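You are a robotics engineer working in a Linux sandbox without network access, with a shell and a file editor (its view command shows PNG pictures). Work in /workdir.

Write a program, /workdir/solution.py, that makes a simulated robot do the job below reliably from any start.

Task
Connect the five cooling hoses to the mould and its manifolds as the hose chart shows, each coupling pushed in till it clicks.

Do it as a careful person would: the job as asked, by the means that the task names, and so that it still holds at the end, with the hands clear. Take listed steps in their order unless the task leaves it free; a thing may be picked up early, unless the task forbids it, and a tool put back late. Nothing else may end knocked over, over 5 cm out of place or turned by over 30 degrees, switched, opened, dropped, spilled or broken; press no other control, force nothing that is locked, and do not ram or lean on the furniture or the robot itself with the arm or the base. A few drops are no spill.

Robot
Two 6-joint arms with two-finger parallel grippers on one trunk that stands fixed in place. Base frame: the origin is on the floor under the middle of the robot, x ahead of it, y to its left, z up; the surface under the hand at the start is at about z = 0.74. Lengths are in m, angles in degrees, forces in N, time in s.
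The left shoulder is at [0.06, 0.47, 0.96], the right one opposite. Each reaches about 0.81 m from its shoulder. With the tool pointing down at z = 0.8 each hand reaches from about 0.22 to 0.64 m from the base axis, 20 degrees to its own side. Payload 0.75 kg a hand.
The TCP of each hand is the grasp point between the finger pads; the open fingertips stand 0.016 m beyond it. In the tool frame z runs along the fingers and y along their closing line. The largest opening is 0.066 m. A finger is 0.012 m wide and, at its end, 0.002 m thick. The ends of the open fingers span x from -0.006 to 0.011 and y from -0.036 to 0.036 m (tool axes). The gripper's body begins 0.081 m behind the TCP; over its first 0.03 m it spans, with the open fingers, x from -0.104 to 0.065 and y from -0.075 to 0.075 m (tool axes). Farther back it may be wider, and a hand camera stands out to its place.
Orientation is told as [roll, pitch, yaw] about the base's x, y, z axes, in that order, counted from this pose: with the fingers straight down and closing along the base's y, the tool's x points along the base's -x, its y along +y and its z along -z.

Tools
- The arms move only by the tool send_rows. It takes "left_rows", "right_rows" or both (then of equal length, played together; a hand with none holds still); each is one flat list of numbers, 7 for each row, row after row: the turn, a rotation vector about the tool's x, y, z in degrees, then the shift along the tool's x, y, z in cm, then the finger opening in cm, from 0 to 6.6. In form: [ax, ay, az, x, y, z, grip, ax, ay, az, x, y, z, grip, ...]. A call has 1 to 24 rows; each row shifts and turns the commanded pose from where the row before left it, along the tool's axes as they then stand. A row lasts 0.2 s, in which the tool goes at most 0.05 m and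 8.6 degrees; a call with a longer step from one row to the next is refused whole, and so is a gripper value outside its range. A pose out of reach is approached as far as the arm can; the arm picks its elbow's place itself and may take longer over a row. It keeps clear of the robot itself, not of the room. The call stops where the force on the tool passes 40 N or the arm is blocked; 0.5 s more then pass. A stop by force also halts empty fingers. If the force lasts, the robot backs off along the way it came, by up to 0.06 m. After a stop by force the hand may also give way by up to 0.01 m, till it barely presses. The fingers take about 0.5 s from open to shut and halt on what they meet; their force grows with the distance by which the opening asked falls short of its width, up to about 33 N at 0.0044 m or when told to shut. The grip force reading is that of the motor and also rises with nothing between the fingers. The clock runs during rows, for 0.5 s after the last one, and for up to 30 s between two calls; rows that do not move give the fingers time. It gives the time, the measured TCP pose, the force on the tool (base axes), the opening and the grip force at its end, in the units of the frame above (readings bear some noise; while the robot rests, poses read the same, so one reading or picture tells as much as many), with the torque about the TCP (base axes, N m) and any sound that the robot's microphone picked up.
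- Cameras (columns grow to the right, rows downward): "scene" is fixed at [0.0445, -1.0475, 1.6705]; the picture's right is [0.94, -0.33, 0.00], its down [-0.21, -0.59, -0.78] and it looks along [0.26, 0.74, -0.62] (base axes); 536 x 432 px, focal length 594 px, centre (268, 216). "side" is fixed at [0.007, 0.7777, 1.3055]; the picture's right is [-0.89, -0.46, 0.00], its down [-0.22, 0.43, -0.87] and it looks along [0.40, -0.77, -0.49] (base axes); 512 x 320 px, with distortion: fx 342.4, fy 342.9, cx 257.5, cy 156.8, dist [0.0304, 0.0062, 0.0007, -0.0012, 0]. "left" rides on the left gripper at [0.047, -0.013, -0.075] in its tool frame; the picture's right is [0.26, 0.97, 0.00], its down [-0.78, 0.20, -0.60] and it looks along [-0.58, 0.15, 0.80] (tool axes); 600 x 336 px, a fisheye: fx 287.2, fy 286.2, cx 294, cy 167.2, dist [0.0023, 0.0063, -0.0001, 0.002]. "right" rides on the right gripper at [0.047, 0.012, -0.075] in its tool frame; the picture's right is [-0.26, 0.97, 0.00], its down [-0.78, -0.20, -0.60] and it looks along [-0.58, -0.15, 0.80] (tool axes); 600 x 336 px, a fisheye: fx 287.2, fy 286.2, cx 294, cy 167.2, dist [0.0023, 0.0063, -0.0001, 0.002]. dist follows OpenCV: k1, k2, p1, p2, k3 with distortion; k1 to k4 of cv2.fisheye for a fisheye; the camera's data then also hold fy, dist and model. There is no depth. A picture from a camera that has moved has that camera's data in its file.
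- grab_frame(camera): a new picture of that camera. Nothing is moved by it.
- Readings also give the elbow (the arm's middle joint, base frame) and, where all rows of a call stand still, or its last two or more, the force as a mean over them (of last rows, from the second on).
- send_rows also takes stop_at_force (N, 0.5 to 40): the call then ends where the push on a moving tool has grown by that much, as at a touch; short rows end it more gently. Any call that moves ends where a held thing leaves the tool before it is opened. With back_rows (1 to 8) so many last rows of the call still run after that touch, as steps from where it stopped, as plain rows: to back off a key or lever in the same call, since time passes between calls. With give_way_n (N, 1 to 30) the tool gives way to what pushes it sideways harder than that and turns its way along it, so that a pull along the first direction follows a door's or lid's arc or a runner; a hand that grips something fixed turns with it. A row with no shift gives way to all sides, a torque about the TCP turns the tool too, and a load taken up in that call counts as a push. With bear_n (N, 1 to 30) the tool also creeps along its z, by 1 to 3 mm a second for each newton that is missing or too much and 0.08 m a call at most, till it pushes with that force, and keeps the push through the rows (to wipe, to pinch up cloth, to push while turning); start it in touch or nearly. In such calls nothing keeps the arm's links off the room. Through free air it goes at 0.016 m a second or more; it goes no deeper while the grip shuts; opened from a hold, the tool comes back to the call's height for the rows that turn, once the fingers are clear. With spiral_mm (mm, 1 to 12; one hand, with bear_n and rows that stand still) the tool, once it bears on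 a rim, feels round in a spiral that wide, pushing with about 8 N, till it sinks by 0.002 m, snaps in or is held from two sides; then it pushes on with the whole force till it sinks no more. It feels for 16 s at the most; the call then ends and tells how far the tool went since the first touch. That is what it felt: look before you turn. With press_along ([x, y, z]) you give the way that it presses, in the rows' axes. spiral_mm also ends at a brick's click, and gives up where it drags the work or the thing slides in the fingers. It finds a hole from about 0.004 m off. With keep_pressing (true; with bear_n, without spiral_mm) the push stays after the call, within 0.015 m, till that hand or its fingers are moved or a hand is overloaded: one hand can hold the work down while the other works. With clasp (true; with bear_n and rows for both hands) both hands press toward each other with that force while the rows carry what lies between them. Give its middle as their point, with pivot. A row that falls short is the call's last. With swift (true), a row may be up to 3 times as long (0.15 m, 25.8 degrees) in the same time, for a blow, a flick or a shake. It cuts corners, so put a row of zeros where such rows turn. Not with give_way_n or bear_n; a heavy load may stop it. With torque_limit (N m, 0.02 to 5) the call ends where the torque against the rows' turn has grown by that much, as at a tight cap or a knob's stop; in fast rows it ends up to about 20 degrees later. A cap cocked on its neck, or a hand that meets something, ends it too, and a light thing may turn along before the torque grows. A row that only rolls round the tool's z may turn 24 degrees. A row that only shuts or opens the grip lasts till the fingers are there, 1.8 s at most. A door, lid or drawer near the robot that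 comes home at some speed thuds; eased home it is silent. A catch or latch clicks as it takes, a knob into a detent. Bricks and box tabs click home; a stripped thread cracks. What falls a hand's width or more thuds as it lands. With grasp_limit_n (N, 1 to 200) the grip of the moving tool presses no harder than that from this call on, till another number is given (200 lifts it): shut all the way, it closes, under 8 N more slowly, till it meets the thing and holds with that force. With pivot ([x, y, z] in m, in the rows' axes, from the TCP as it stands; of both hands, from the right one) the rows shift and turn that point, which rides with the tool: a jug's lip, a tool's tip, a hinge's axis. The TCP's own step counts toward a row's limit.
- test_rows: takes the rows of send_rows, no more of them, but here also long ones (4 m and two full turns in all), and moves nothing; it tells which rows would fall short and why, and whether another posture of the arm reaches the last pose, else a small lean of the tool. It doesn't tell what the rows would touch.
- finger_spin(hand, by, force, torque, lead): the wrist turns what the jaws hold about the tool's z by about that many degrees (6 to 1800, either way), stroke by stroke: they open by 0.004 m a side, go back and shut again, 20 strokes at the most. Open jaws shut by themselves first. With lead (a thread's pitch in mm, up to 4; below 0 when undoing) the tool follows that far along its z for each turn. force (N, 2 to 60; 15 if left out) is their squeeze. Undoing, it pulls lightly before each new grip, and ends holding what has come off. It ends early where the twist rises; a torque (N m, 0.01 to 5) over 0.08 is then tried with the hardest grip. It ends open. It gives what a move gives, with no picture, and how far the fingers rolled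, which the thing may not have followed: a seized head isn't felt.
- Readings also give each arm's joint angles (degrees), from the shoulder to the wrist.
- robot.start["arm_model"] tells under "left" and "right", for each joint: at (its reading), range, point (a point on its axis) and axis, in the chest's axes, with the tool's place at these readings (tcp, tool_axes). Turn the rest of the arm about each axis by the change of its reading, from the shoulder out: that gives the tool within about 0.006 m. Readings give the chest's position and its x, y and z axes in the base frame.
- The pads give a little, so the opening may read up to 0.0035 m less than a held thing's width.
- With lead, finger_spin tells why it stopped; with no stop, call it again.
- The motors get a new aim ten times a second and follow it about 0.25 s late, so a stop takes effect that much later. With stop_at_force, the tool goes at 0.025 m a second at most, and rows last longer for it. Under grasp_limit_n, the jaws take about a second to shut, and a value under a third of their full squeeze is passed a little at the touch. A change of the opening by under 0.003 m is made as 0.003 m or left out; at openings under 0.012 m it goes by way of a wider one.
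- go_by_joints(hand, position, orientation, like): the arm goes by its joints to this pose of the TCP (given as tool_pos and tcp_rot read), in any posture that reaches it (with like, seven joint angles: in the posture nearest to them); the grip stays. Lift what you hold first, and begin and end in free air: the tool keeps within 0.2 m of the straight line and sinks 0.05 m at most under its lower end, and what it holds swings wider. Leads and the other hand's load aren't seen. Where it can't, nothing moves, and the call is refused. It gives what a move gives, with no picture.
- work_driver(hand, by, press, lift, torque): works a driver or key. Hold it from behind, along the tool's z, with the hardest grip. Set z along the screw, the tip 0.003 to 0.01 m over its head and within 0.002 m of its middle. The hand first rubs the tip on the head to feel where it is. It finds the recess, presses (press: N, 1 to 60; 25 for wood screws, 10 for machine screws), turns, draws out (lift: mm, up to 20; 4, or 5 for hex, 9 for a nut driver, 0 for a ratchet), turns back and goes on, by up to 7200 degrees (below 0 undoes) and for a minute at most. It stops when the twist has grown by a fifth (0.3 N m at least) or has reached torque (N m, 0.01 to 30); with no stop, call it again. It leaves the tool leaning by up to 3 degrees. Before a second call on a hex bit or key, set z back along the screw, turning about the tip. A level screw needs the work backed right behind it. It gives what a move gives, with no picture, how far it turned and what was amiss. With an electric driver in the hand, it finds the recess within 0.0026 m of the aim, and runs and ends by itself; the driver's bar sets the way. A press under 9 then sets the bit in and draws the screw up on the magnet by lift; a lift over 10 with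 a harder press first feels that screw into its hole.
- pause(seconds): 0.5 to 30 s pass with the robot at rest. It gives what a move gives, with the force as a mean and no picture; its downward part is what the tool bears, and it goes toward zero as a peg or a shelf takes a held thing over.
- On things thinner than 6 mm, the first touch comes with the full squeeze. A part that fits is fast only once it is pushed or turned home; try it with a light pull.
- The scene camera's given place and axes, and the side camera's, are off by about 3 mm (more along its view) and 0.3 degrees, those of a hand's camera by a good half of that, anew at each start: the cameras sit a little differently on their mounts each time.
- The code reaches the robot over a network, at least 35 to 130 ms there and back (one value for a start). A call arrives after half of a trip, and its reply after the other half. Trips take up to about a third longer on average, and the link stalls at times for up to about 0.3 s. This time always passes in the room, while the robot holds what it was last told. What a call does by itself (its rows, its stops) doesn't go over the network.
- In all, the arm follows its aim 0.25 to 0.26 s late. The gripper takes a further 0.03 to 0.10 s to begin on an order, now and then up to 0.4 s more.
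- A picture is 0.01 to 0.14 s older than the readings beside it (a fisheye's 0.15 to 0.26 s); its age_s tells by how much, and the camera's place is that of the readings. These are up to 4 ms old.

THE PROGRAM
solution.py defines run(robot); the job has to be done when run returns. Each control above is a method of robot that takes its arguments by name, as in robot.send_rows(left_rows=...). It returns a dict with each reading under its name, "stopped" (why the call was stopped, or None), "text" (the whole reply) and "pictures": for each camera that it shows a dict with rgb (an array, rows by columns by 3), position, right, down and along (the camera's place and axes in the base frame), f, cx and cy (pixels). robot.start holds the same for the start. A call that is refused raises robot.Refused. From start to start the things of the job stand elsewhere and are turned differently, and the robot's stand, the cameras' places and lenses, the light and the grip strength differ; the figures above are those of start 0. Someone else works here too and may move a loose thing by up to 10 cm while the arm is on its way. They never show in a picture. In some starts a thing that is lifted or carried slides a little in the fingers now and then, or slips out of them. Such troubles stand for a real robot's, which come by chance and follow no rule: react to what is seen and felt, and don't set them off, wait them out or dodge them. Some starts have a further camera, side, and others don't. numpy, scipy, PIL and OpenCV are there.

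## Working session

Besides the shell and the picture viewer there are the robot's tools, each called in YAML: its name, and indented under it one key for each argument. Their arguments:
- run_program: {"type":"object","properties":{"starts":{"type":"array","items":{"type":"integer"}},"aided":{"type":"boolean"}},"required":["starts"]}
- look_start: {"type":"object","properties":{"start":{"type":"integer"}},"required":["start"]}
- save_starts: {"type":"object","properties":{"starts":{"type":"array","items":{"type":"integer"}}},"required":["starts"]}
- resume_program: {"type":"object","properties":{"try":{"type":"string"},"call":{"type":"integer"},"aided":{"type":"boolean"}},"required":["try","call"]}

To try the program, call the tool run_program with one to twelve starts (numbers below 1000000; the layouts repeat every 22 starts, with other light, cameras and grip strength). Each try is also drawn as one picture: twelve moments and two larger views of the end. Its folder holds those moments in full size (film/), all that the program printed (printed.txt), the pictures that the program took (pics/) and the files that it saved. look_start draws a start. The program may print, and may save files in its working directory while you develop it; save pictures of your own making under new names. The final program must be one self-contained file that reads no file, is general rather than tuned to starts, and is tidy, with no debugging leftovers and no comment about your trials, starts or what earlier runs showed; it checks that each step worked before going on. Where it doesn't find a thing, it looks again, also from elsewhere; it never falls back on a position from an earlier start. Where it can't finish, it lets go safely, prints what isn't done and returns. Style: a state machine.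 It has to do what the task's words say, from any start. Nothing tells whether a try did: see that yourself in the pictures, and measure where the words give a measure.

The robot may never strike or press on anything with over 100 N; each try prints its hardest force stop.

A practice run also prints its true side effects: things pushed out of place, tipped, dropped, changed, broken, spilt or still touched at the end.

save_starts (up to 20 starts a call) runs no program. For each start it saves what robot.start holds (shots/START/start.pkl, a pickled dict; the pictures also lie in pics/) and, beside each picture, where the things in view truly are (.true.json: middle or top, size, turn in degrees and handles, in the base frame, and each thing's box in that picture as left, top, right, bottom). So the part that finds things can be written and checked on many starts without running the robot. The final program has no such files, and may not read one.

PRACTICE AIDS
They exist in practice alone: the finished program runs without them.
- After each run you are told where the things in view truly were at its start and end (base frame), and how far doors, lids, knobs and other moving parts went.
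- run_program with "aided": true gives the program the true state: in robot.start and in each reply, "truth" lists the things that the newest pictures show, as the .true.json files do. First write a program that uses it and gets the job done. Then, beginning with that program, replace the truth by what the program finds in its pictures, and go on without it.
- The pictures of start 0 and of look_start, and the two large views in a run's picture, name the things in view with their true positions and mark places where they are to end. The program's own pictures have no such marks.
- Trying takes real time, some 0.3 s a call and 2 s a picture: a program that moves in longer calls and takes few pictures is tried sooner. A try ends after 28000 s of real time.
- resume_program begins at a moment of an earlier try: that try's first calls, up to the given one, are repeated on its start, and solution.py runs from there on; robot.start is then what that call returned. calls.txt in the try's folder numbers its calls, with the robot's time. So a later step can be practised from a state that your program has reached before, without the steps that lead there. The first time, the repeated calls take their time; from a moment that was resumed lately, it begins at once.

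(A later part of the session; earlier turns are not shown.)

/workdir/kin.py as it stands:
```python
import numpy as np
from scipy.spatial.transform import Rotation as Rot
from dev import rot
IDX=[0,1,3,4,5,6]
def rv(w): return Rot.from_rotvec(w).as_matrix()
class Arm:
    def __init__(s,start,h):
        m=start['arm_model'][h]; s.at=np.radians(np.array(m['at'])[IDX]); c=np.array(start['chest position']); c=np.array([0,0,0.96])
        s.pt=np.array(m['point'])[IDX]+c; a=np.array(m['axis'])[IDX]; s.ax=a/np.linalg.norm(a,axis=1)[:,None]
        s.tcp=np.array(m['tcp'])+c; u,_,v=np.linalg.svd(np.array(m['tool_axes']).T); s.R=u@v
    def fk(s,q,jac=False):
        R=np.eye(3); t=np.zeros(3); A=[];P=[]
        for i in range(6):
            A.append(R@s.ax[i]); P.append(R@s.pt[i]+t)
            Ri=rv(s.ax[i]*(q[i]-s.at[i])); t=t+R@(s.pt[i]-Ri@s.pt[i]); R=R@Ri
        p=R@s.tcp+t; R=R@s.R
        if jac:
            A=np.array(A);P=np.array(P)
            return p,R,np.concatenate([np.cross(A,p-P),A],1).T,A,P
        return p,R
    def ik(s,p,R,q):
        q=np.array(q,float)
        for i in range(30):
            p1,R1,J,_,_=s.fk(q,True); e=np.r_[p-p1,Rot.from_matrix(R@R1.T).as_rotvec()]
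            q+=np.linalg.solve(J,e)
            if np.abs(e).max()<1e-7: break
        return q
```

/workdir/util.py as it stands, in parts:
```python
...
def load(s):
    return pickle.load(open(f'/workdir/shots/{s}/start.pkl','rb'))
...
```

```bash
cd /workdir; ls; ls src runs; cat build.py; cat src/a_geometry.py; cat src/b_camera.py
```

```text
__pycache__
an1.py
an10.py
an2.py
an3.py
an4.py
an5.py
an6.py
an7.py
an8.py
an9.py
build.py
cam.py
dev.py
kin.py
pics
prog.py
rig0.py
runs
shots
solution.py
src
start0
tmp
util.py
runs:
003_start13
004_start0
006_start0
006_start1
006_start4

src:
a_geometry.py
b_camera.py
c_mould.py
d_arm.py
import glob
def build():
    s='\n\n'.join(open(f).read().rstrip('\n')+'\n' for f in sorted(glob.glob('/workdir/src/*.py')))
    open('/workdir/prog.py','w').write(s)
if __name__=='__main__': build()
import itertools
import math

import cv2
import numpy as np
from scipy import ndimage
from scipy.spatial.transform import Rotation

# ---------------------------------------------------------------- geometry

X, Y, Z = np.eye(3)
SIDES = ("left", "right")


def unit(v):
    v = np.asarray(v, float)
    return v / (np.linalg.norm(v, axis=-1, keepdims=True) + 1e-12)


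def rotation(vector):
    return cv2.Rodrigues(np.asarray(vector, float))[0]


def rotation_vector(matrix):
    return cv2.Rodrigues(np.ascontiguousarray(matrix))[0].ravel() if np.trace(matrix) < 2.999 else \
        np.array([matrix[2, 1] - matrix[1, 2], matrix[0, 2] - matrix[2, 0], matrix[1, 0] - matrix[0, 1]]) / 2


def orthonormal(matrix):
    u, _, v = np.linalg.svd(matrix)
    return u @ v


class Pose:
    """A rigid transform: rotation R and position p."""

    def __init__(self, R, p):
        self.R, self.p = R, np.asarray(p, float)

    def __matmul__(self, other):
        return Pose(self.R @ other.R, self.R @ other.p + self.p)

    def __call__(self, points):
        return np.asarray(points) @ self.R.T + self.p

    def inverse(self):
        return Pose(self.R.T, -self.R.T @ self.p)

    def plus(self, twist):
        """Shifted by twist[:3] and turned about its own origin by twist[3:], both in the outer axes."""
        return Pose(rotation(twist[3:]) @ self.R, self.p + twist[:3])

    def minus(self, other):
        return np.r_[self.p - other.p, rotation_vector(self.R @ other.R.T)]

    def shifted(self, shift):
        return Pose(self.R, self.p + shift)


def tool_axes(roll, pitch, yaw):
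    """The tool's axes for the robot's roll, pitch and yaw in degrees."""
    roll, pitch, yaw = np.radians([roll, pitch, yaw])
    return rotation(yaw * Z) @ rotation(pitch * Y) @ rotation(roll * X) @ np.diag([-1.0, 1.0, -1.0])
# ---------------------------------------------------------------- pictures

LIGHT, YELLOW, BLUE, RED = range(4)

# Outlines of the two fingers in the left hand's picture (pixels) at three openings; the right hand's are mirrored.
OUTLINE_OPENINGS = (0.0156, 0.040, 0.066)
FINGER_OUTLINES = np.array([
    [[(-9, 345), (12, 300), (57, 222), (57, 188), (74, 138), (104, 119), (155, 129), (277, 97), (274, 118), (236, 240), (207, 345)],
     [(-60, 345), (-50, 280), (-15, 200), (-2, 145), (16, 116), (45, 107), (100, 119), (243, 91), (239, 112), (187, 250), (159, 345)],
     [(-99, 345), (-99, 260), (-70, 190), (-55, 135), (-35, 105), (-5, 96), (50, 108), (207, 83), (206, 107), (124, 290), (98, 345)]],
    [[(322, 110), (390, 157), (446, 196), (492, 204), (516, 219), (526, 250), (512, 288), (542, 345), (318, 345), (319, 240), (313, 133)],
     [(353, 118), (430, 170), (488, 206), (531, 214), (549, 229), (556, 255), (546, 288), (578, 345), (365, 345), (358, 240), (344, 140)],
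     [(384, 127), (470, 179), (522, 213), (556, 221), (573, 234), (580, 255), (568, 284), (596, 345), (407, 345), (390, 240), (374, 148)]]])


def disc(radius):
    return cv2.getStructuringElement(cv2.MORPH_ELLIPSE, (2 * radius + 1, 2 * radius + 1))


class View:
    """One picture of a hand's fisheye camera, with the camera's pose in the mould's frame."""

    def __init__(self, picture, side, opening):
        self.rgb, self.side, self.opening = picture["rgb"], side, opening
        self.focal = np.array([picture["f"], picture.get("fy", picture["f"])])
        self.centre = np.array([picture["cx"], picture["cy"]])
        self.dist = np.asarray(picture.get("dist", np.zeros(4)), float)
        self.reported = Pose(orthonormal(np.array([picture["right"], picture["down"], picture["along"]]).T),
                             picture["position"])
        self.pose = self.reported
        self.smooth = cv2.GaussianBlur(self.rgb.astype(np.float32), (0, 0), 0.7)
        r, g, b = np.moveaxis(self.smooth, -1, 0)
        self.channels = np.stack([0.3 * r + 0.5 * g + 0.2 * b, (r + g) / 2 - b, b - r, r - g])
        self.hidden = self.finger_mask()

    def finger_mask(self):
        """The pixels that the fingers cover, and the dark corners outside the lens's circle."""
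        mask = np.ones(self.rgb.shape[:2], np.uint8)
        cv2.circle(mask, tuple(int(c) for c in self.centre), int(1.09 * self.focal[0]), 0, -1)
        for finger in FINGER_OUTLINES:
            outline = np.array([np.interp(self.opening, OUTLINE_OPENINGS, c) for c in finger.reshape(3, -1).T]).reshape(-1, 2)
            if self.side == "right":
                outline[:, 0] = 2 * self.centre[0] - outline[:, 0]
            cv2.fillPoly(mask, [np.round(outline).astype(np.int32)], 1)
        core, rim = cv2.erode(mask, disc(12)) > 0, cv2.dilate(mask, disc(12)) > 0
        brightest = self.smooth.max(-1)
        dark = brightest < 1.35 * np.percentile(brightest[core], 80) + 6
        dark = cv2.morphologyEx((core | rim & dark).astype(np.uint8), cv2.MORPH_OPEN, disc(1))
        labels = cv2.connectedComponents(dark)[1]
        return cv2.dilate(np.isin(labels, np.unique(labels[core & (dark > 0)])).astype(np.uint8), disc(2)) > 0

    def spread(self, angle):
        k, a2 = self.dist, angle * angle
        return 1 + a2 * (k[0] + a2 * (k[1] + a2 * (k[2] + a2 * k[3])))

    def image_of(self, local):
        """Pixels of points given in the camera's own axes."""
        radius = np.hypot(local[..., 0], local[..., 1]) + 1e-12
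        angle = np.arctan2(radius, local[..., 2])
        return local[..., :2] * (angle * self.spread(np.minimum(angle, 1.4)) / radius)[..., None] * self.focal + self.centre

    def project(self, points):
        return self.image_of((np.asarray(points) - self.pose.p) @ self.pose.R)

    def rays(self, pixels):
        flat = (np.asarray(pixels, float) - self.centre) / self.focal
        radius = np.linalg.norm(flat, axis=-1) + 1e-12
        angle = radius
        for _ in range(5):
            angle = radius / self.spread(angle)
        local = np.concatenate([flat * (np.sin(angle) / radius)[..., None], np.cos(angle)[..., None]], -1)
        return local @ self.pose.R.T

    def shows(self, pixels, margin=3):
        """Which pixels lie in the picture and are not covered by the fingers."""
        height, width = self.hidden.shape
        u, v = np.moveaxis(np.round(pixels).astype(int), -1, 0)
        inside = (u >= margin) & (u < width - margin) & (v >= margin) & (v < height - margin)
        return inside & ~self.hidden[np.clip(v, 0, height - 1), np.clip(u, 0, width - 1)]

    def normals(self, points, tangents, outward):
        """Pixels of edge points, and the edges' unit normals in the picture, pointing outward."""
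        pixels = self.project(points)
        along = self.project(points + 1e-4 * tangents) - pixels
        normals = unit(np.stack([-along[..., 1], along[..., 0]], -1))
        away = self.project(points + 1e-4 * outward) - pixels
        return pixels, normals * np.where((normals * away).sum(-1) < 0, -1, 1)[..., None]

    def edges(self, pixels, normals, channel, sign, reach, least=4.0):
        """Looks along each normal for a step of the given sign. Gives which were found, and their pixels."""
        steps = np.arange(-reach - 1.5, reach + 1.51, 0.5)
        line = pixels[:, None] + steps[None, :, None] * normals[:, None]
        layer = np.broadcast_to(channel[:, None], line.shape[:2])
        profile = ndimage.map_coordinates(self.channels, [layer, line[..., 1], line[..., 0]], order=1, mode="nearest")
        slope = (profile[:, 2:] - profile[:, :-2]) * sign[:, None]
        steps = steps[1:-1]
        best = np.argmax(slope[:, 1:-1] * np.exp(-0.5 * (steps[1:-1] / reach) ** 2), 1) + 1
        rows = np.arange(len(pixels))
        before, peak, after = slope[rows, best - 1], slope[rows, best], slope[rows, best + 1]
        offset = steps[best] + 0.25 * (before - after) / np.minimum(before - 2 * peak + after, -1e-6)
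        found = (peak > least) & (peak >= before) & (peak >= after)
        spots = pixels + np.where(found, offset, 0)[:, None] * normals
        return found & self.shows(spots), spots
```

```bash
cd /workdir; cat src/c_mould.py; cat src/d_arm.py
```

```text
# ---------------------------------------------------------------- the mould
# The mould's frame: the origin lies on the table under the middle of its front face; x leads into it, y to the left.

PORT_HEIGHT, PORT_FACE = 0.050, -0.010
PORT_Y = {"A": 0.256, "B": 0.210, **{str(n): 0.044 * (3.5 - n) for n in range(1, 7)}, "C": -0.210, "D": -0.256}
MANIFOLD_Y, MANIFOLD_HALF_WIDTH, MANIFOLD_DEPTH = 0.233, 0.046, 0.044
MOULD_HALF_WIDTH, MOULD_TOP = 0.138, 0.0905


def port_mouth(port):
    return np.array([PORT_FACE, PORT_Y[port], PORT_HEIGHT])


class MouldEdges:
    """Points on the sharp edges of the mould and its manifolds, each with the colour step that crosses it."""

    def __init__(self):
        self.rows = []
        for port, y in PORT_Y.items():
            self.add_port(y)
            self.add_label((0, y, 0.075), 0.0108 * Y, 0.010 * Z, -X)
            self.add_label((0.0172, y, MOULD_TOP + 0.0004), 0.013 * Y, 0.013 * X, Z)
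        for y, colour in ((MANIFOLD_Y, BLUE), (-MANIFOLD_Y, RED)):
            self.add_label((0, y, 0.0218), 0.0216 * Y, 0.009 * Z, -X)
            for side in (Y, -Y):
                foot = y * Y + MANIFOLD_HALF_WIDTH * side + 0.01 * Z
                self.add_line(foot, foot + 0.08 * Z, side, -side, colour, -1, 6)
                foot = foot + MANIFOLD_DEPTH * X
                self.add_line(foot, foot + 0.08 * Z, X, side, colour, -1, 6)
        self.add_line((0.001, -0.16, 0), (0.001, 0.16, 0), -Z, -X, LIGHT, 1, 24)
        table = np.array(self.rows)
        self.points, self.tangents, self.outward, self.facing = (table[:, k:k + 3] for k in range(0, 12, 3))
        self.channel, self.sign, self.slant = table[:, 12].astype(int), table[:, 13], table[:, 14]

    def add_line(self, a, b, outward, facing, channel, sign, count, slant=0.02):
        a, b = np.asarray(a, float), np.asarray(b, float)
        for share in 0.1 + 0.8 * (np.arange(count) + 0.5) / count:
            self.rows.append(np.r_[a + share * (b - a), unit(b - a), outward, facing, channel, sign, slant])

    def add_label(self, middle, u, v, facing):
        for a, b in ((u, v), (-u, v), (v, u), (-v, u)):
            self.add_line(middle + a - b, middle + a + b, unit(a), facing, LIGHT, -1, 3, slant=0.2)

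    def add_port(self, y):
        def radial(degrees):
            return np.array([0, math.cos(math.radians(degrees)), math.sin(math.radians(degrees))])

        back = np.array([0, y, PORT_HEIGHT])
        front = back + PORT_FACE * X
        for angle in range(0, 360, 30):
            self.rows.append(np.r_[front + 0.0053 * radial(angle), radial(angle + 90), radial(angle), -X, YELLOW, 1, 0.2])
        for angle in range(0, 360, 60):
            a, b, flat = 0.0104 * radial(angle - 30), 0.0104 * radial(angle + 30), radial(angle)
            self.add_line(front + a, front + b, flat, -flat, YELLOW, -1, 2)
            self.add_line(back + a, back + b, flat, flat, YELLOW, -1, 2)

    def facing_the_camera(self, view):
        sight = unit(view.pose.p - self.points)
        return ((sight * self.facing).sum(1) > self.slant) & (sight[:, 0] < -0.1) & (sight @ view.pose.R[:, 2] < -0.3)

    def gradient_match(self, view, blur):
        """A function that scores camera poses (arrays of R and p) by how well the picture's edges agree."""
        fields = []
        for channel in view.channels:
            soft = cv2.GaussianBlur(channel, (0, 0), blur)
            fields.append(np.stack([cv2.Sobel(soft, -1, 1, 0), cv2.Sobel(soft, -1, 0, 1)], -1) * blur / 16)
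        fields = np.array(fields) * (cv2.dilate(view.hidden.astype(np.uint8), disc(int(blur))) == 0)[..., None]
        fields /= np.linalg.norm(fields, axis=-1, keepdims=True) + 4
        use = self.facing_the_camera(view)
        points, channel = self.points[use], self.channel[use]
        normals = view.normals(points, self.tangents[use], self.outward[use])[1] * self.sign[use, None]
        height, width = view.hidden.shape

        def score(R, p):
            u, v = np.moveaxis(np.round(view.image_of((points - p[:, None]) @ R)).astype(int), -1, 0)
            inside = (u >= 0) & (u < width) & (v >= 0) & (v < height)
            return ((fields[channel, v * inside, u * inside] * normals).sum(-1) * inside).sum(1)
        return score

    def search(self, view, spread, blur, count):
        """The best-scoring of many camera poses drawn round the view's own from the covariance `spread`."""
        score, start = self.gradient_match(view, blur), view.pose
        draw = np.random.default_rng(0)
        root = np.linalg.cholesky(spread + 1e-12 * np.eye(6))
        kept = np.zeros((1, 6))
        for scale in (1.0, 0.35, 0.12):
            twists = kept[draw.integers(len(kept), size=count)] + scale * draw.normal(size=(count, 6)) @ root.T
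            twists = np.concatenate([kept, twists])
            turned = Rotation.from_rotvec(twists[:, 3:]).as_matrix() @ start.R
            scores = np.concatenate([score(turned[k:k + 500], start.p + twists[k:k + 500, :3]) for k in range(0, len(twists), 500)])
            kept = twists[np.argsort(-scores)[:12]]
        return start.plus(kept[0])

    def fit(self, view, expected, spread, reaches):
        """Draws the view's pose onto the edges. Gives the edges' information about it, how many agree, and their share."""
        prior = np.linalg.inv(spread)
        for reach in reaches:
            pixels, normals = view.normals(self.points, self.tangents, self.outward)
            use = np.flatnonzero(self.facing_the_camera(view) & view.shows(pixels))
            if len(use) < 12:
                return np.zeros((6, 6)), 0, 0.0
            found, spots = view.edges(pixels[use], normals[use], self.channel[use], self.sign[use], reach)
            points, spots, normals = self.points[use][found], spots[found], normals[use][found]
            for _ in range(3):
                def misses(twist):
                    pose = view.pose.plus(twist)
                    return ((view.image_of((points - pose.p) @ pose.R) - spots) * normals).sum(1)
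                miss = misses(np.zeros(6))
                slope = np.stack([(misses(1e-5 * step) - miss) / 1e-5 for step in np.eye(6)], 1)
                weight = 1 / (1 + (miss / (0.22 * reach)) ** 2) ** 2 / (0.4 * reach) ** 2
                information = slope.T @ (slope * weight[:, None])
                pull = slope.T @ (weight * miss) + prior @ view.pose.minus(expected)
                view.pose = view.pose.plus(-np.linalg.solve(information + prior, pull))
        agree = int((np.abs(miss) < 0.8).sum())
        return information, agree, agree / len(use)


MOULD = MouldEdges()


def find_mould(view):
    """The mould's frame in the base frame, roughly, from the brass and the colours in one picture; and a score."""
    light, yellow, blue, red = view.channels / (view.channels[LIGHT] + 25)
    brass = np.clip(yellow - 1.5 * np.maximum(red - 0.35, 0) - 0.15, 0, 0.4) / 0.4
    maps = np.array([cv2.GaussianBlur(cv2.dilate(brass, disc(3)), (0, 0), 2.5) - cv2.GaussianBlur(brass, (0, 0), 12),
                     cv2.GaussianBlur(np.clip(blue - 0.3, 0, 0.5) / 0.5, (0, 0), 4),
                     cv2.GaussianBlur(np.clip(red - 0.5, 0, 0.5) / 0.5, (0, 0), 4)]) * ~view.hidden
    marks = [(*port_mouth(port) + 0.004 * X, 0, 1.0) for port in PORT_Y]
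    for y, layer in ((MANIFOLD_Y, 1), (-MANIFOLD_Y, 2)):
        marks += [(0, y + dy, z, layer, 0.25) for dy in (-0.038, 0, 0.038) for z in (0.038, 0.075)]
        marks += [(0, y + dy, z, layer, -0.25) for dy in (-0.075, 0.075) for z in (0.02, 0.05)]
    marks = np.array(marks)
    x, y = (g.ravel() for g in np.meshgrid(np.arange(0.40, 0.70, 0.005), np.arange(-0.25, 0.25, 0.005)))
    origins = np.stack([x, y, np.full_like(x, TABLE_HEIGHT)], 1)
    best = (-np.inf, None)
    for yaw in np.radians(np.arange(-24, 25, 2)):
        R = rotation(yaw * Z)
        u, v = np.moveaxis(view.project(origins[:, None] + marks[:, :3] @ R.T), -1, 0)
        scores = ndimage.map_coordinates(maps, [np.broadcast_to(marks[:, 3], u.shape), v, u], order=0) @ marks[:, 4]
        if scores.max() > best[0]:
            best = (scores.max(), Pose(R, origins[scores.argmax()]))
    return best[1], best[0]
# ---------------------------------------------------------------- an arm's geometry and its errors

TABLE_HEIGHT = 0.74
JOINTS = [0, 1, 3, 4, 5, 6]


class Chain:
    """The arm's kinematics as the robot tells them, in the base frame."""

    def __init__(self, start, side):
        model = start["arm_model"][side]
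        chest = Pose(orthonormal(np.array(start["chest axes"]).T), start["chest position"])
        self.at = np.radians(np.array(model["at"])[JOINTS])
        self.points = chest(np.array(model["point"])[JOINTS])
        self.axes = unit(np.array(model["axis"])[JOINTS]) @ chest.R.T
        self.tool = chest @ Pose(orthonormal(np.array(model["tool_axes"]).T), model["tcp"])

    def links(self, q):
        """The tool's pose, and each joint's axis and point."""
        R, p, axes, points = np.eye(3), np.zeros(3), np.empty((6, 3)), np.empty((6, 3))
        for k in range(6):
            axes[k], points[k] = R @ self.axes[k], R @ self.points[k] + p
            R = R @ rotation(self.axes[k] * (q[k] - self.at[k]))
            p = points[k] - R @ self.points[k]
        return Pose(R, p) @ self.tool, axes, points

    def pose(self, q):
        return self.links(q)[0]

    def solve(self, target, q):
        """Joint angles near q that put the tool at the target, or None."""
        for _ in range(25):
            pose, axes, points = self.links(q)
            miss = target.minus(pose)
            if np.abs(miss).max() < 2e-6:
                return q
            jacobian = np.concatenate([np.cross(axes, pose.p - points), axes], 1).T
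            step = np.linalg.solve(jacobian.T @ jacobian + 1e-7 * np.eye(6), jacobian.T @ miss)
            q = q + step * min(1.0, 0.5 / np.abs(step).max())
        return None

    def weight_moments(self, q):
        """Roughly the moments of the arm's weight on its joints."""
        pose, axes, points = self.links(q)
        masses = ((points[2], 0.7, 2), (points[4], 0.6, 3), ((points[4] + pose.p) / 2, 0.9, 6))
        return sum(np.cross(place - points, -9.8 * mass * Z) * axes * (np.arange(6) < carriers)[:, None]
                   for place, mass, carriers in masses).sum(1)


class Calibration:
    """A Kalman filter for where an arm truly is in the mould's frame, fed by its camera's views of the mould.

    State: the base's shift and turn, the joints' offsets, their give under weight, the camera's seat on the hand,
    and a further offset of each joint that holds only near the present posture.
    """

    BASE, OFFSET, GIVE, SEAT, LOCAL = (slice(k, k + 6) for k in range(0, 30, 6))
    LOCAL_SPREAD = np.radians([0.2, 0.25, 0.35, 0.5, 0.5, 0.5])
    LOCAL_RANGE = math.radians(35)

    def __init__(self, chain, mould, mount, doubt):
        self.chain, self.base, self.mount = chain, mould.inverse(), mount
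        self.state = np.zeros(30)
        self.covariance = np.diag(np.r_[doubt, doubt, 0.005, 0.003, 0.003, 4 * doubt,
                                        np.radians([1.2, 1.2, 1.5, 3, 2.5, 4.5]),
                                        np.radians([0.01, 0.1, 0.3, 0.5, 0.7, 0.01]),
                                        [0.002] * 3, [0.004] * 3, self.LOCAL_SPREAD] ** 2)
        self.posture = None

    def errors(self, q, state):
        return state[self.OFFSET] + state[self.GIVE] * (self.chain.weight_moments(q) - [0, 8, 4, 0, 0, 0]) + state[self.LOCAL]

    def camera(self, q, state=None):
        state = self.state if state is None else state
        return self.base.plus(state[self.BASE]) @ self.chain.pose(q + self.errors(q, state)) @ self.mount.plus(state[self.SEAT])

    def tool(self, q):
        return self.camera(q) @ self.mount.inverse()

    def joints_for(self, tool, q):
        """The joint readings near q at which the tool truly has this pose, or None."""
        hand = self.base.plus(self.state[self.BASE]).inverse() @ tool @ self.mount @ self.mount.plus(self.state[self.SEAT]).inverse()
        true = self.chain.solve(hand, q + self.errors(q, self.state))
        return None if true is None else true - self.errors(true - self.state[self.OFFSET], self.state)

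    def moved_to(self, q):
        if self.posture is not None:
            keep = np.ones(30)
            keep[self.LOCAL] = math.exp(-np.linalg.norm(q - self.posture) / self.LOCAL_RANGE - 0.01)
            self.state = self.state * keep
            self.covariance = self.covariance * np.outer(keep, keep)
            self.covariance[self.LOCAL, self.LOCAL] += np.diag((1 - keep[self.LOCAL] ** 2) * self.LOCAL_SPREAD ** 2)
        self.posture = q

    def slope(self, q):
        pose = self.camera(q)
        return np.stack([self.camera(q, self.state + 1e-5 * step).minus(pose) / 1e-5 for step in np.eye(30)], 1)

    def locate(self, view, q):
        """Gives the view its true pose: from the mould where it shows well enough, else from the joints. Tells which."""
        expected, slope = self.camera(q), self.slope(q)
        spread = slope @ self.covariance @ slope.T + np.diag([2e-4] * 3 + [1e-3] * 3) ** 2
        view.pose = expected
        pixels = view.focal[0] * math.sqrt(np.trace(spread[3:, 3:]) + np.trace(spread[:3, :3]) / 0.2 ** 2)
        if pixels > 12:
            view.pose = MOULD.search(view, spread, 2.5, 6000)
        view.agree = 0
        for attempt in range(2):
            information, agree, share = MOULD.fit(view, expected, 2 * spread, (5, 4, 3, 2, 2))
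            if agree >= 30 and share > 0.45:
                break
            view.pose = expected
            if attempt == 1:
                return False
            view.pose = MOULD.search(view, 2 * spread, 2.0, 1500)
        prior = np.linalg.inv(2 * spread)
        noise = np.linalg.inv(information + 1e-3 * prior)
        seen = noise @ (information + prior) @ view.pose.minus(expected)
        noise = noise + np.diag([1e-4] * 3 + [5e-4] * 3) ** 2
        total = np.linalg.inv(slope @ self.covariance @ slope.T + noise)
        view.surprise = seen @ total @ seen
        gain = self.covariance @ slope.T @ total
        self.state = self.state + gain @ seen
        self.covariance = self.covariance - gain @ slope @ self.covariance
        self.covariance = (self.covariance + self.covariance.T) / 2
        view.agree, view.share = agree, share
        return True
```

```bash
cd /workdir; cat dev.py; cat solution.py; cat util.py; cat an10.py
```

```text
import numpy as np, time, pickle, os
from scipy.spatial.transform import Rotation as Rot
R0=np.diag([-1.,1,-1])
def rot(rpy): return Rot.from_euler('xyz',rpy,degrees=True).as_matrix()@R0
class Dev:
    def __init__(s,robot):
        s.robot=robot; s.LOG=[('start',{},robot.start,None)]; s.r=robot.start
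        s.cmd={h:[np.array(robot.start[h+'_tool_pos']),rot(robot.start[h+'_tcp_rot'])] for h in('left','right')}
    def call(s,name,**k):
        r=getattr(s.robot,name)(**k); s.LOG.append([name,k,r,{h:[x.copy() for x in v] for h,v in s.cmd.items()}])
        if 't' in r: s.r=r
        if r.get('stopped'): print('STOP',r['stopped'])
        return r
    def move(s,h,p,rpy,g,step=0.03,hold=0,**k):
        p0,Ra=s.cmd[h]; p=np.array(p,float); Rb=rot(rpy) if len(np.shape(rpy))==1 else rpy
        w=Rot.from_matrix(Ra.T@Rb).as_rotvec()
        n=int(max(1,np.ceil(np.linalg.norm(p-p0)/step),np.ceil(np.degrees(np.linalg.norm(w))/7)))
        rows=[];R=Ra
        for i in range(n):
            rows+=list(np.degrees(w/n))+list(R.T@(p-p0)/n*100)+[g]
            R=R@Rot.from_rotvec(w/n).as_matrix()
        rows+=[0,0,0,0,0,0,g]*hold
        s.cmd[h]=[p,Rb]
        for i in range(0,len(rows),168):
            r=s.call('send_rows',**{h+'_rows':[float(x) for x in rows[i:i+168]]},**k)
        return r
    def pic(s,c): return s.call('grab_frame',camera=c)['pictures'][c]
    def save(s): pickle.dump(s.LOG,open('log.pkl','wb'))
import sys; sys.path.insert(0,'/workdir')
from dev import *
from kin import *
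def run(robot):
    d=Dev(robot); rng=np.random.default_rng(int(robot.start['left_tool_pos'][0]*1e4))
    arms={h:Arm(robot.start,h) for h in ('left','right')}
    def ok(h,p,rpy):
        A=arms[h]; q=np.radians(np.array(d.r[h+'_joint angles'])[IDX]); p0,Ra=d.cmd[h]; Rb=rot(rpy); w=Rot.from_matrix(Ra.T@Rb).as_rotvec()
        for t in np.linspace(0,1,12):
            pp=p0+t*(np.array(p)-p0); q=A.ik(pp,Ra@rv(w*t),q); g=np.degrees(q)
            if np.linalg.norm(A.fk(q)[0]-pp)>1e-4 or not(-90<g[1]<64 and 28<g[2]<150 and 18<g[4]<120 and abs(g[3])<120): return False
        return True
    d.move('right',[0.33,-0.45,1.02],[0,0,0],6.6)
    d.move('left',[0.33,0.45,1.02],[0,0,0],6.6)
    d.pic('scene'); d.pic('side')
    for h,sg in (('left',1),('right',-1)):
        d.move(h,[0.33,sg*0.2,0.95],[0,0,0],6.6)
        i=0
        while i<30:
            far=i<12
            p=[rng.uniform(0.28,0.40) if far else rng.uniform(0.38,0.455),sg*rng.uniform(-0.1,0.30),rng.uniform(0.85,1.0) if far else rng.uniform(0.795,0.84)]
            rpy=[rng.uniform(-5,5)-sg*rng.uniform(0,15),rng.uniform(-30,5),rng.uniform(-15,15)]
            if far and i%3==0:
                p[1]=sg*rng.uniform(0.3,0.5); rpy[2]=-sg*rng.uniform(20,45)
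            if not ok(h,p,rpy): continue
            i+=1
            d.move(h,p,rpy,6.6,hold=2)
            d.pic(h)
        p=np.array([0.42,sg*0.12,0.80])
        for i in range(60):
            p=np.clip(p+rng.normal(size=3)*rng.choice([0.002,0.005,0.012]),[0.35,-0.3,0.795],[0.45,0.3,0.85])
            d.move(h,p,[0,-20,0],6.6,hold=1)
            if i%4==0: d.pic(h)
        d.move(h,[0.33,sg*0.3,1.0],[0,0,0],6.6)
        d.move(h,[0.33,sg*0.45,1.02],[0,0,0],6.6)
    d.save()
import pickle, numpy as np, cv2, json
def load(s):
    return pickle.load(open(f'/workdir/shots/{s}/start.pkl','rb'))
def save(name, rgb):
    cv2.imwrite(f'/workdir/tmp/{name}.png', np.ascontiguousarray(rgb[...,::-1]))
def up(im,k): return cv2.resize(im,None,fx=k,fy=k,interpolation=cv2.INTER_CUBIC)
def grid(ims,n):
    h=max(i.shape[0] for i in ims); w=max(i.shape[1] for i in ims)
    rows=(len(ims)+n-1)//n
    out=np.zeros((rows*h,n*w,3),np.uint8)
    for k,i in enumerate(ims):
        out[(k//n)*h:(k//n)*h+i.shape[0],(k%n)*w:(k%n)*w+i.shape[1]]=i
    return out
def scatter(series,title='',w=400,h=300,line=False):
    im=np.full((h,w,3),255,np.uint8)
    X=np.concatenate([np.asarray(s[0],float) for s in series]);Y=np.concatenate([np.asarray(s[1],float) for s in series])
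    x0,x1=np.nanmin(X),np.nanmax(X)+1e-9;y0,y1=np.nanmin(Y),np.nanmax(Y)+1e-9
    f=lambda x,y:(int(40+(x-x0)/(x1-x0)*(w-50)),int(h-25-(y-y0)/(y1-y0)*(h-45)))
    if x0<0<x1: cv2.line(im,f(0,y0),f(0,y1),(200,200,200))
    if y0<0<y1: cv2.line(im,f(x0,0),f(x1,0),(200,200,200))
    C=[(220,0,0),(0,150,0),(0,0,255),(200,150,0),(200,0,200),(0,170,170),(0,0,0)]
    for i,s in enumerate(series):
        pv=None
        for x,y in zip(s[0],s[1]):
            if not np.isfinite(x+y): continue
            cv2.circle(im,f(x,y),2,C[i%7],-1)
            if line and pv: cv2.line(im,pv,f(x,y),C[i%7])
            pv=f(x,y)
    for t,p in ((title,(45,12)),('%.3g'%y1,(0,25)),('%.3g'%y0,(0,h-25)),('%.3g'%x0,(35,h-8)),('%.3g'%x1,(w-45,h-8))): cv2.putText(im,t,p,0,0.4,(0,0,0))
    return im
from util import *
from prog import *
import time
np.set_printoptions(precision=2,suppress=True,linewidth=200)
for s in range(40):
  d=load(s); o=[]
  for h in SIDES:
    t=time.time()
    v=View(d['pictures'][h],h,0.066); T=Pose(tool_axes(*d[h+'_tcp_rot']),d[h+'_tool_pos']); ch=Chain(d,h)
    q=ch.solve(T,np.radians(np.array(d[h+'_joint angles'])[JOINTS]))
    M,sc=find_mould(v); cal=Calibration(ch,M,T.inverse()@v.reported,0.015); ok=cal.locate(v,q)
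    o.append('%s %s yaw %3.0f sc %.1f ok %d agree %d %.2f t%.1f'%(h,M.p[:2],np.degrees(rotation_vector(M.R)[2]),sc,ok,v.agree,getattr(v,'share',0),time.time()-t))
  print(s,*o,sep=' | ')
```

View /workdir/start0/pics/000_scene.png

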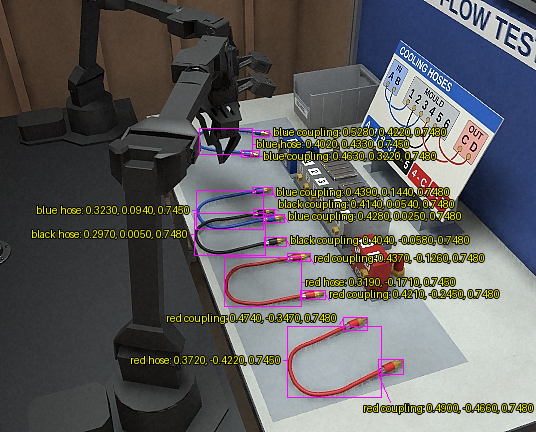

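View /workdir/start0/pics/000_left.png

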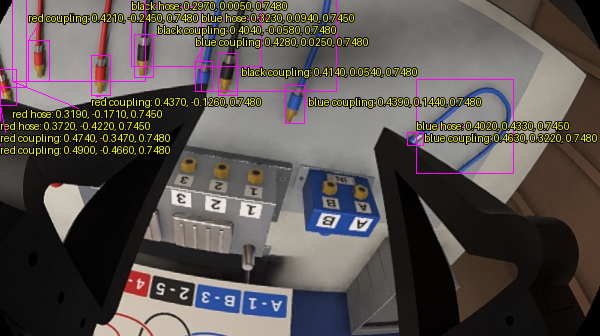

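```bash
cd /workdir; cat shots/0/*/000_scene.true.json 2>/dev/null | head -50; ls shots/0 shots/0/*; python -c "
from util import *
d=load(0); print(d['text']); print(d['arm_model'])"
```

```text
{"time_s": 0.0, "things": [{"name": "blue hose", "centre": [0.402, 0.433, 0.745], "corners": [[0.339, 0.419, 0.744], [0.443, 0.335, 0.748], [0.508, 0.436, 0.748], [0.381, 0.496, 0.744]], "top_z": 0.748, "box": [199, 128, 252, 154]}, {"name": "blue coupling", "centre": [0.528, 0.422, 0.748], "size": [0.016, 0.016, 0.052], "yaw": -123.0, "tilt": 90, "foot_top_z": [0.74, 0.756], "box": [252, 130, 269, 136]}, {"name": "blue coupling", "centre": [0.463, 0.322, 0.748], "size": [0.016, 0.016, 0.052], "yaw": -123.0, "tilt": 90, "foot_top_z": [0.74, 0.756], "box": [241, 150, 259, 157]}, {"name": "blue hose", "centre": [0.323, 0.094, 0.745], "corners": [[0.274, 0.051, 0.744], [0.404, 0.027, 0.748], [0.415, 0.146, 0.748], [0.274, 0.139, 0.744]], "top_z": 0.748, "box": [196, 190, 263, 229]}, {"name": "blue coupling", "centre": [0.439, 0.144, 0.748], "size": [0.016, 0.016, 0.052], "yaw": -95.0, "tilt": 90, "foot_top_z": [0.74, 0.756], "box": [252, 187, 272, 194]}, {"name": "blue coupling", "centre": [0.428, 0.025, 0.748], "size": [0.016, 0.016, 0.052], "yaw": -95.0, "tilt": 90, "foot_top_z": [0.74, 0.756], "box": [263, 214, 284, 222]}, {"name": "black hose", "centre": [0.297, 0.005, 0.748], "corners": [[0.242, -0.03, 0.745], [0.38, -0.056, 0.748], [0.39, 0.055, 0.748], [0.241, 0.042, 0.752]], "top_z": 0.752, "box": [194, 213, 265, 255]}, {"name": "black coupling", "centre": [0.414, 0.054, 0.748], "size": [0.016, 0.016, 0.052], "yaw": -93.0, "tilt": 90, "foot_top_z": [0.739, 0.757], "box": [253, 209, 274, 217]}, {"name": "black coupling", "centre": [0.404, -0.058, 0.748], "size": [0.016, 0.016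, 0.052], "yaw": -93.0, "tilt": 90, "foot_top_z": [0.739, 0.757], "box": [264, 237, 286, 246]}, {"name": "red hose", "centre": [0.319, -0.171, 0.745], "corners": [[0.261, -0.205, 0.744], [0.397, -0.242, 0.748], [0.413, -0.123, 0.748], [0.28, -0.119, 0.744]], "top_z": 0.748, "box": [224, 257, 301, 306]}, {"name": "red coupling", "centre": [0.437, -0.126, 0.748], "size": [0.016, 0.016, 0.052], "yaw": -97.0, "tilt": 90, "foot_top_z": [0.74, 0.756], "box": [287, 253, 310, 261]}, {"name": "red coupling", "centre": [0.421, -0.245, 0.748], "size": [0.016, 0.016, 0.052], "yaw": -97.0, "tilt": 90, "foot_top_z": [0.74, 0.756], "box": [300, 290, 325, 299]}, {"name": "red hose", "centre": [0.372, -0.422, 0.745], "corners": [[0.32, -0.381, 0.744], [0.325, -0.469, 0.744], [0.466, -0.469, 0.748], [0.45, -0.35, 0.748]], "top_z": 0.748, "box": [287, 326, 381, 397]}, {"name": "red coupling", "centre": [0.474, -0.347, 0.748], "size": [0.016, 0.016, 0.052], "yaw": -82.0, "tilt": 90, "foot_top_z": [0.74, 0.756], "box": [343, 317, 367, 330]}, {"name": "red coupling", "centre": [0.49, -0.466, 0.748], "size": [0.016, 0.016, 0.052], "yaw": -82.0, "tilt": 90, "foot_top_z": [0.74, 0.756], "box": [378, 359, 403, 374]}]}shots/0/start.pkl

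shots/0:
pics
start.pkl

shots/0/pics:
000_left.json
000_left.png
000_left.true.json
000_right.json
000_right.png
000_right.true.json
000_scene.json
000_scene.png
000_scene.true.json
000_side.json
000_side.png
000_side.true.json
t: 0.0
left_tool_pos: [0.3343, 0.1131, 1.0075]
left_tcp_rot: [0.7, 0.5, -0.2]
left_ft_force: [-0.3, 0.3, -0.2]
left_torque: [0.01, 0.05, -0.02]
left_opening: 0.066
left_grasp_force: 0.0
left_joint angles: [52.5, 19.0, 0.0, 74.4, 0.0, 87.6, 52.2]
left_elbow: [0.1541, 0.348, 1.224]
right_tool_pos: [0.2723, -0.0963, 1.0552]
right_tcp_rot: [-0.6, 0.3, 0.2]
right_ft_force: [0.0, 0.1, -0.7]
right_torque: [0.02, 0.02, -0.01]
right_opening: 0.066
right_grasp_force: 0.2
right_joint angles: [60.4, 14.5, 0.0, 71.7, 0.0, 94.5, 60.1]
right_elbow: [0.126, -0.3539, 1.2349]
chest position: [0.0, -0.0, 0.9602]
chest axes: [[1.0, 0.0, 0.0], [0.0, 1.0, 0.0], [0.0, 0.0, 1.0]]
{'left': {'at': [52.47, 18.96, 0.0, 74.35, -0.03, 87.55, 52.18], 'range': [[-175.0, 175.0], [-104.0, 70.0], [0.0, 0.0], [2.0, 178.0], [-175.0, 175.0], [-105.0, 126.0], [-175.0, 175.0]], 'point': [[0.06, 0.47, -0.048], [0.06, 0.47, 0.0], [0.06, 0.47, 0.0], [0.1537, 0.348, 0.2644], [0.2753, 0.1897, 0.2528], [0.3361, 0.1105, 0.247], [0.3352, 0.1118, 0.1423]], 'axis': [[0.0, 0.0, -1.0], [0.7931, 0.6091, 0.0], [0.0, 0.0, 0.0], [0.7931, 0.6091, 0.0], [-0.6081, 0.7917, 0.0578], [0.7931, 0.6091, 0.0004], [0.0088, -0.0122, 0.9999]], 'slides': [False, False, False, False, False, False, False], 'tcp': [0.3344, 0.113, 0.0473], 'tool_axes': [[-1.0, 0.0042, 0.0081], [0.0043, 0.9999, 0.0122], [-0.008, 0.0122, -0.9999]]}, 'right': {'at': [60.4, 14.53, 0.0, 71.74, 0.03, 94.45, 60.11], 'range': [[-175.0, 175.0], [-104.0, 70.0], [0.0, 0.0], [2.0, 178.0], [-175.0, 175.0], [-105.0, 126.0], [-175.0, 175.0]], 'point':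 [[0.06, -0.47, -0.0481], [0.06, -0.47, 0.0], [0.06, -0.47, 0.0], [0.1257, -0.3544, 0.2755], [0.2242, -0.1809, 0.2885], [0.2735, -0.0941, 0.295], [0.2728, -0.0952, 0.1902]], 'axis': [[0.0, 0.0, 1.0], [-0.8695, 0.4939, 0.0], [0.0, 0.0, 0.0], [-0.8695, 0.4939, 0.0], [0.4929, 0.8677, 0.065], [-0.8695, 0.4939, 0.0005], [-0.0067, -0.0107, -0.9999]], 'slides': [False, False, False, False, False, False, False], 'tcp': [0.2723, -0.0963, 0.0952], 'tool_axes': [[-1.0, -0.0043, 0.0059], [-0.0044, 0.9999, -0.0107], [-0.0059, -0.0107, -0.9999]]}}
```

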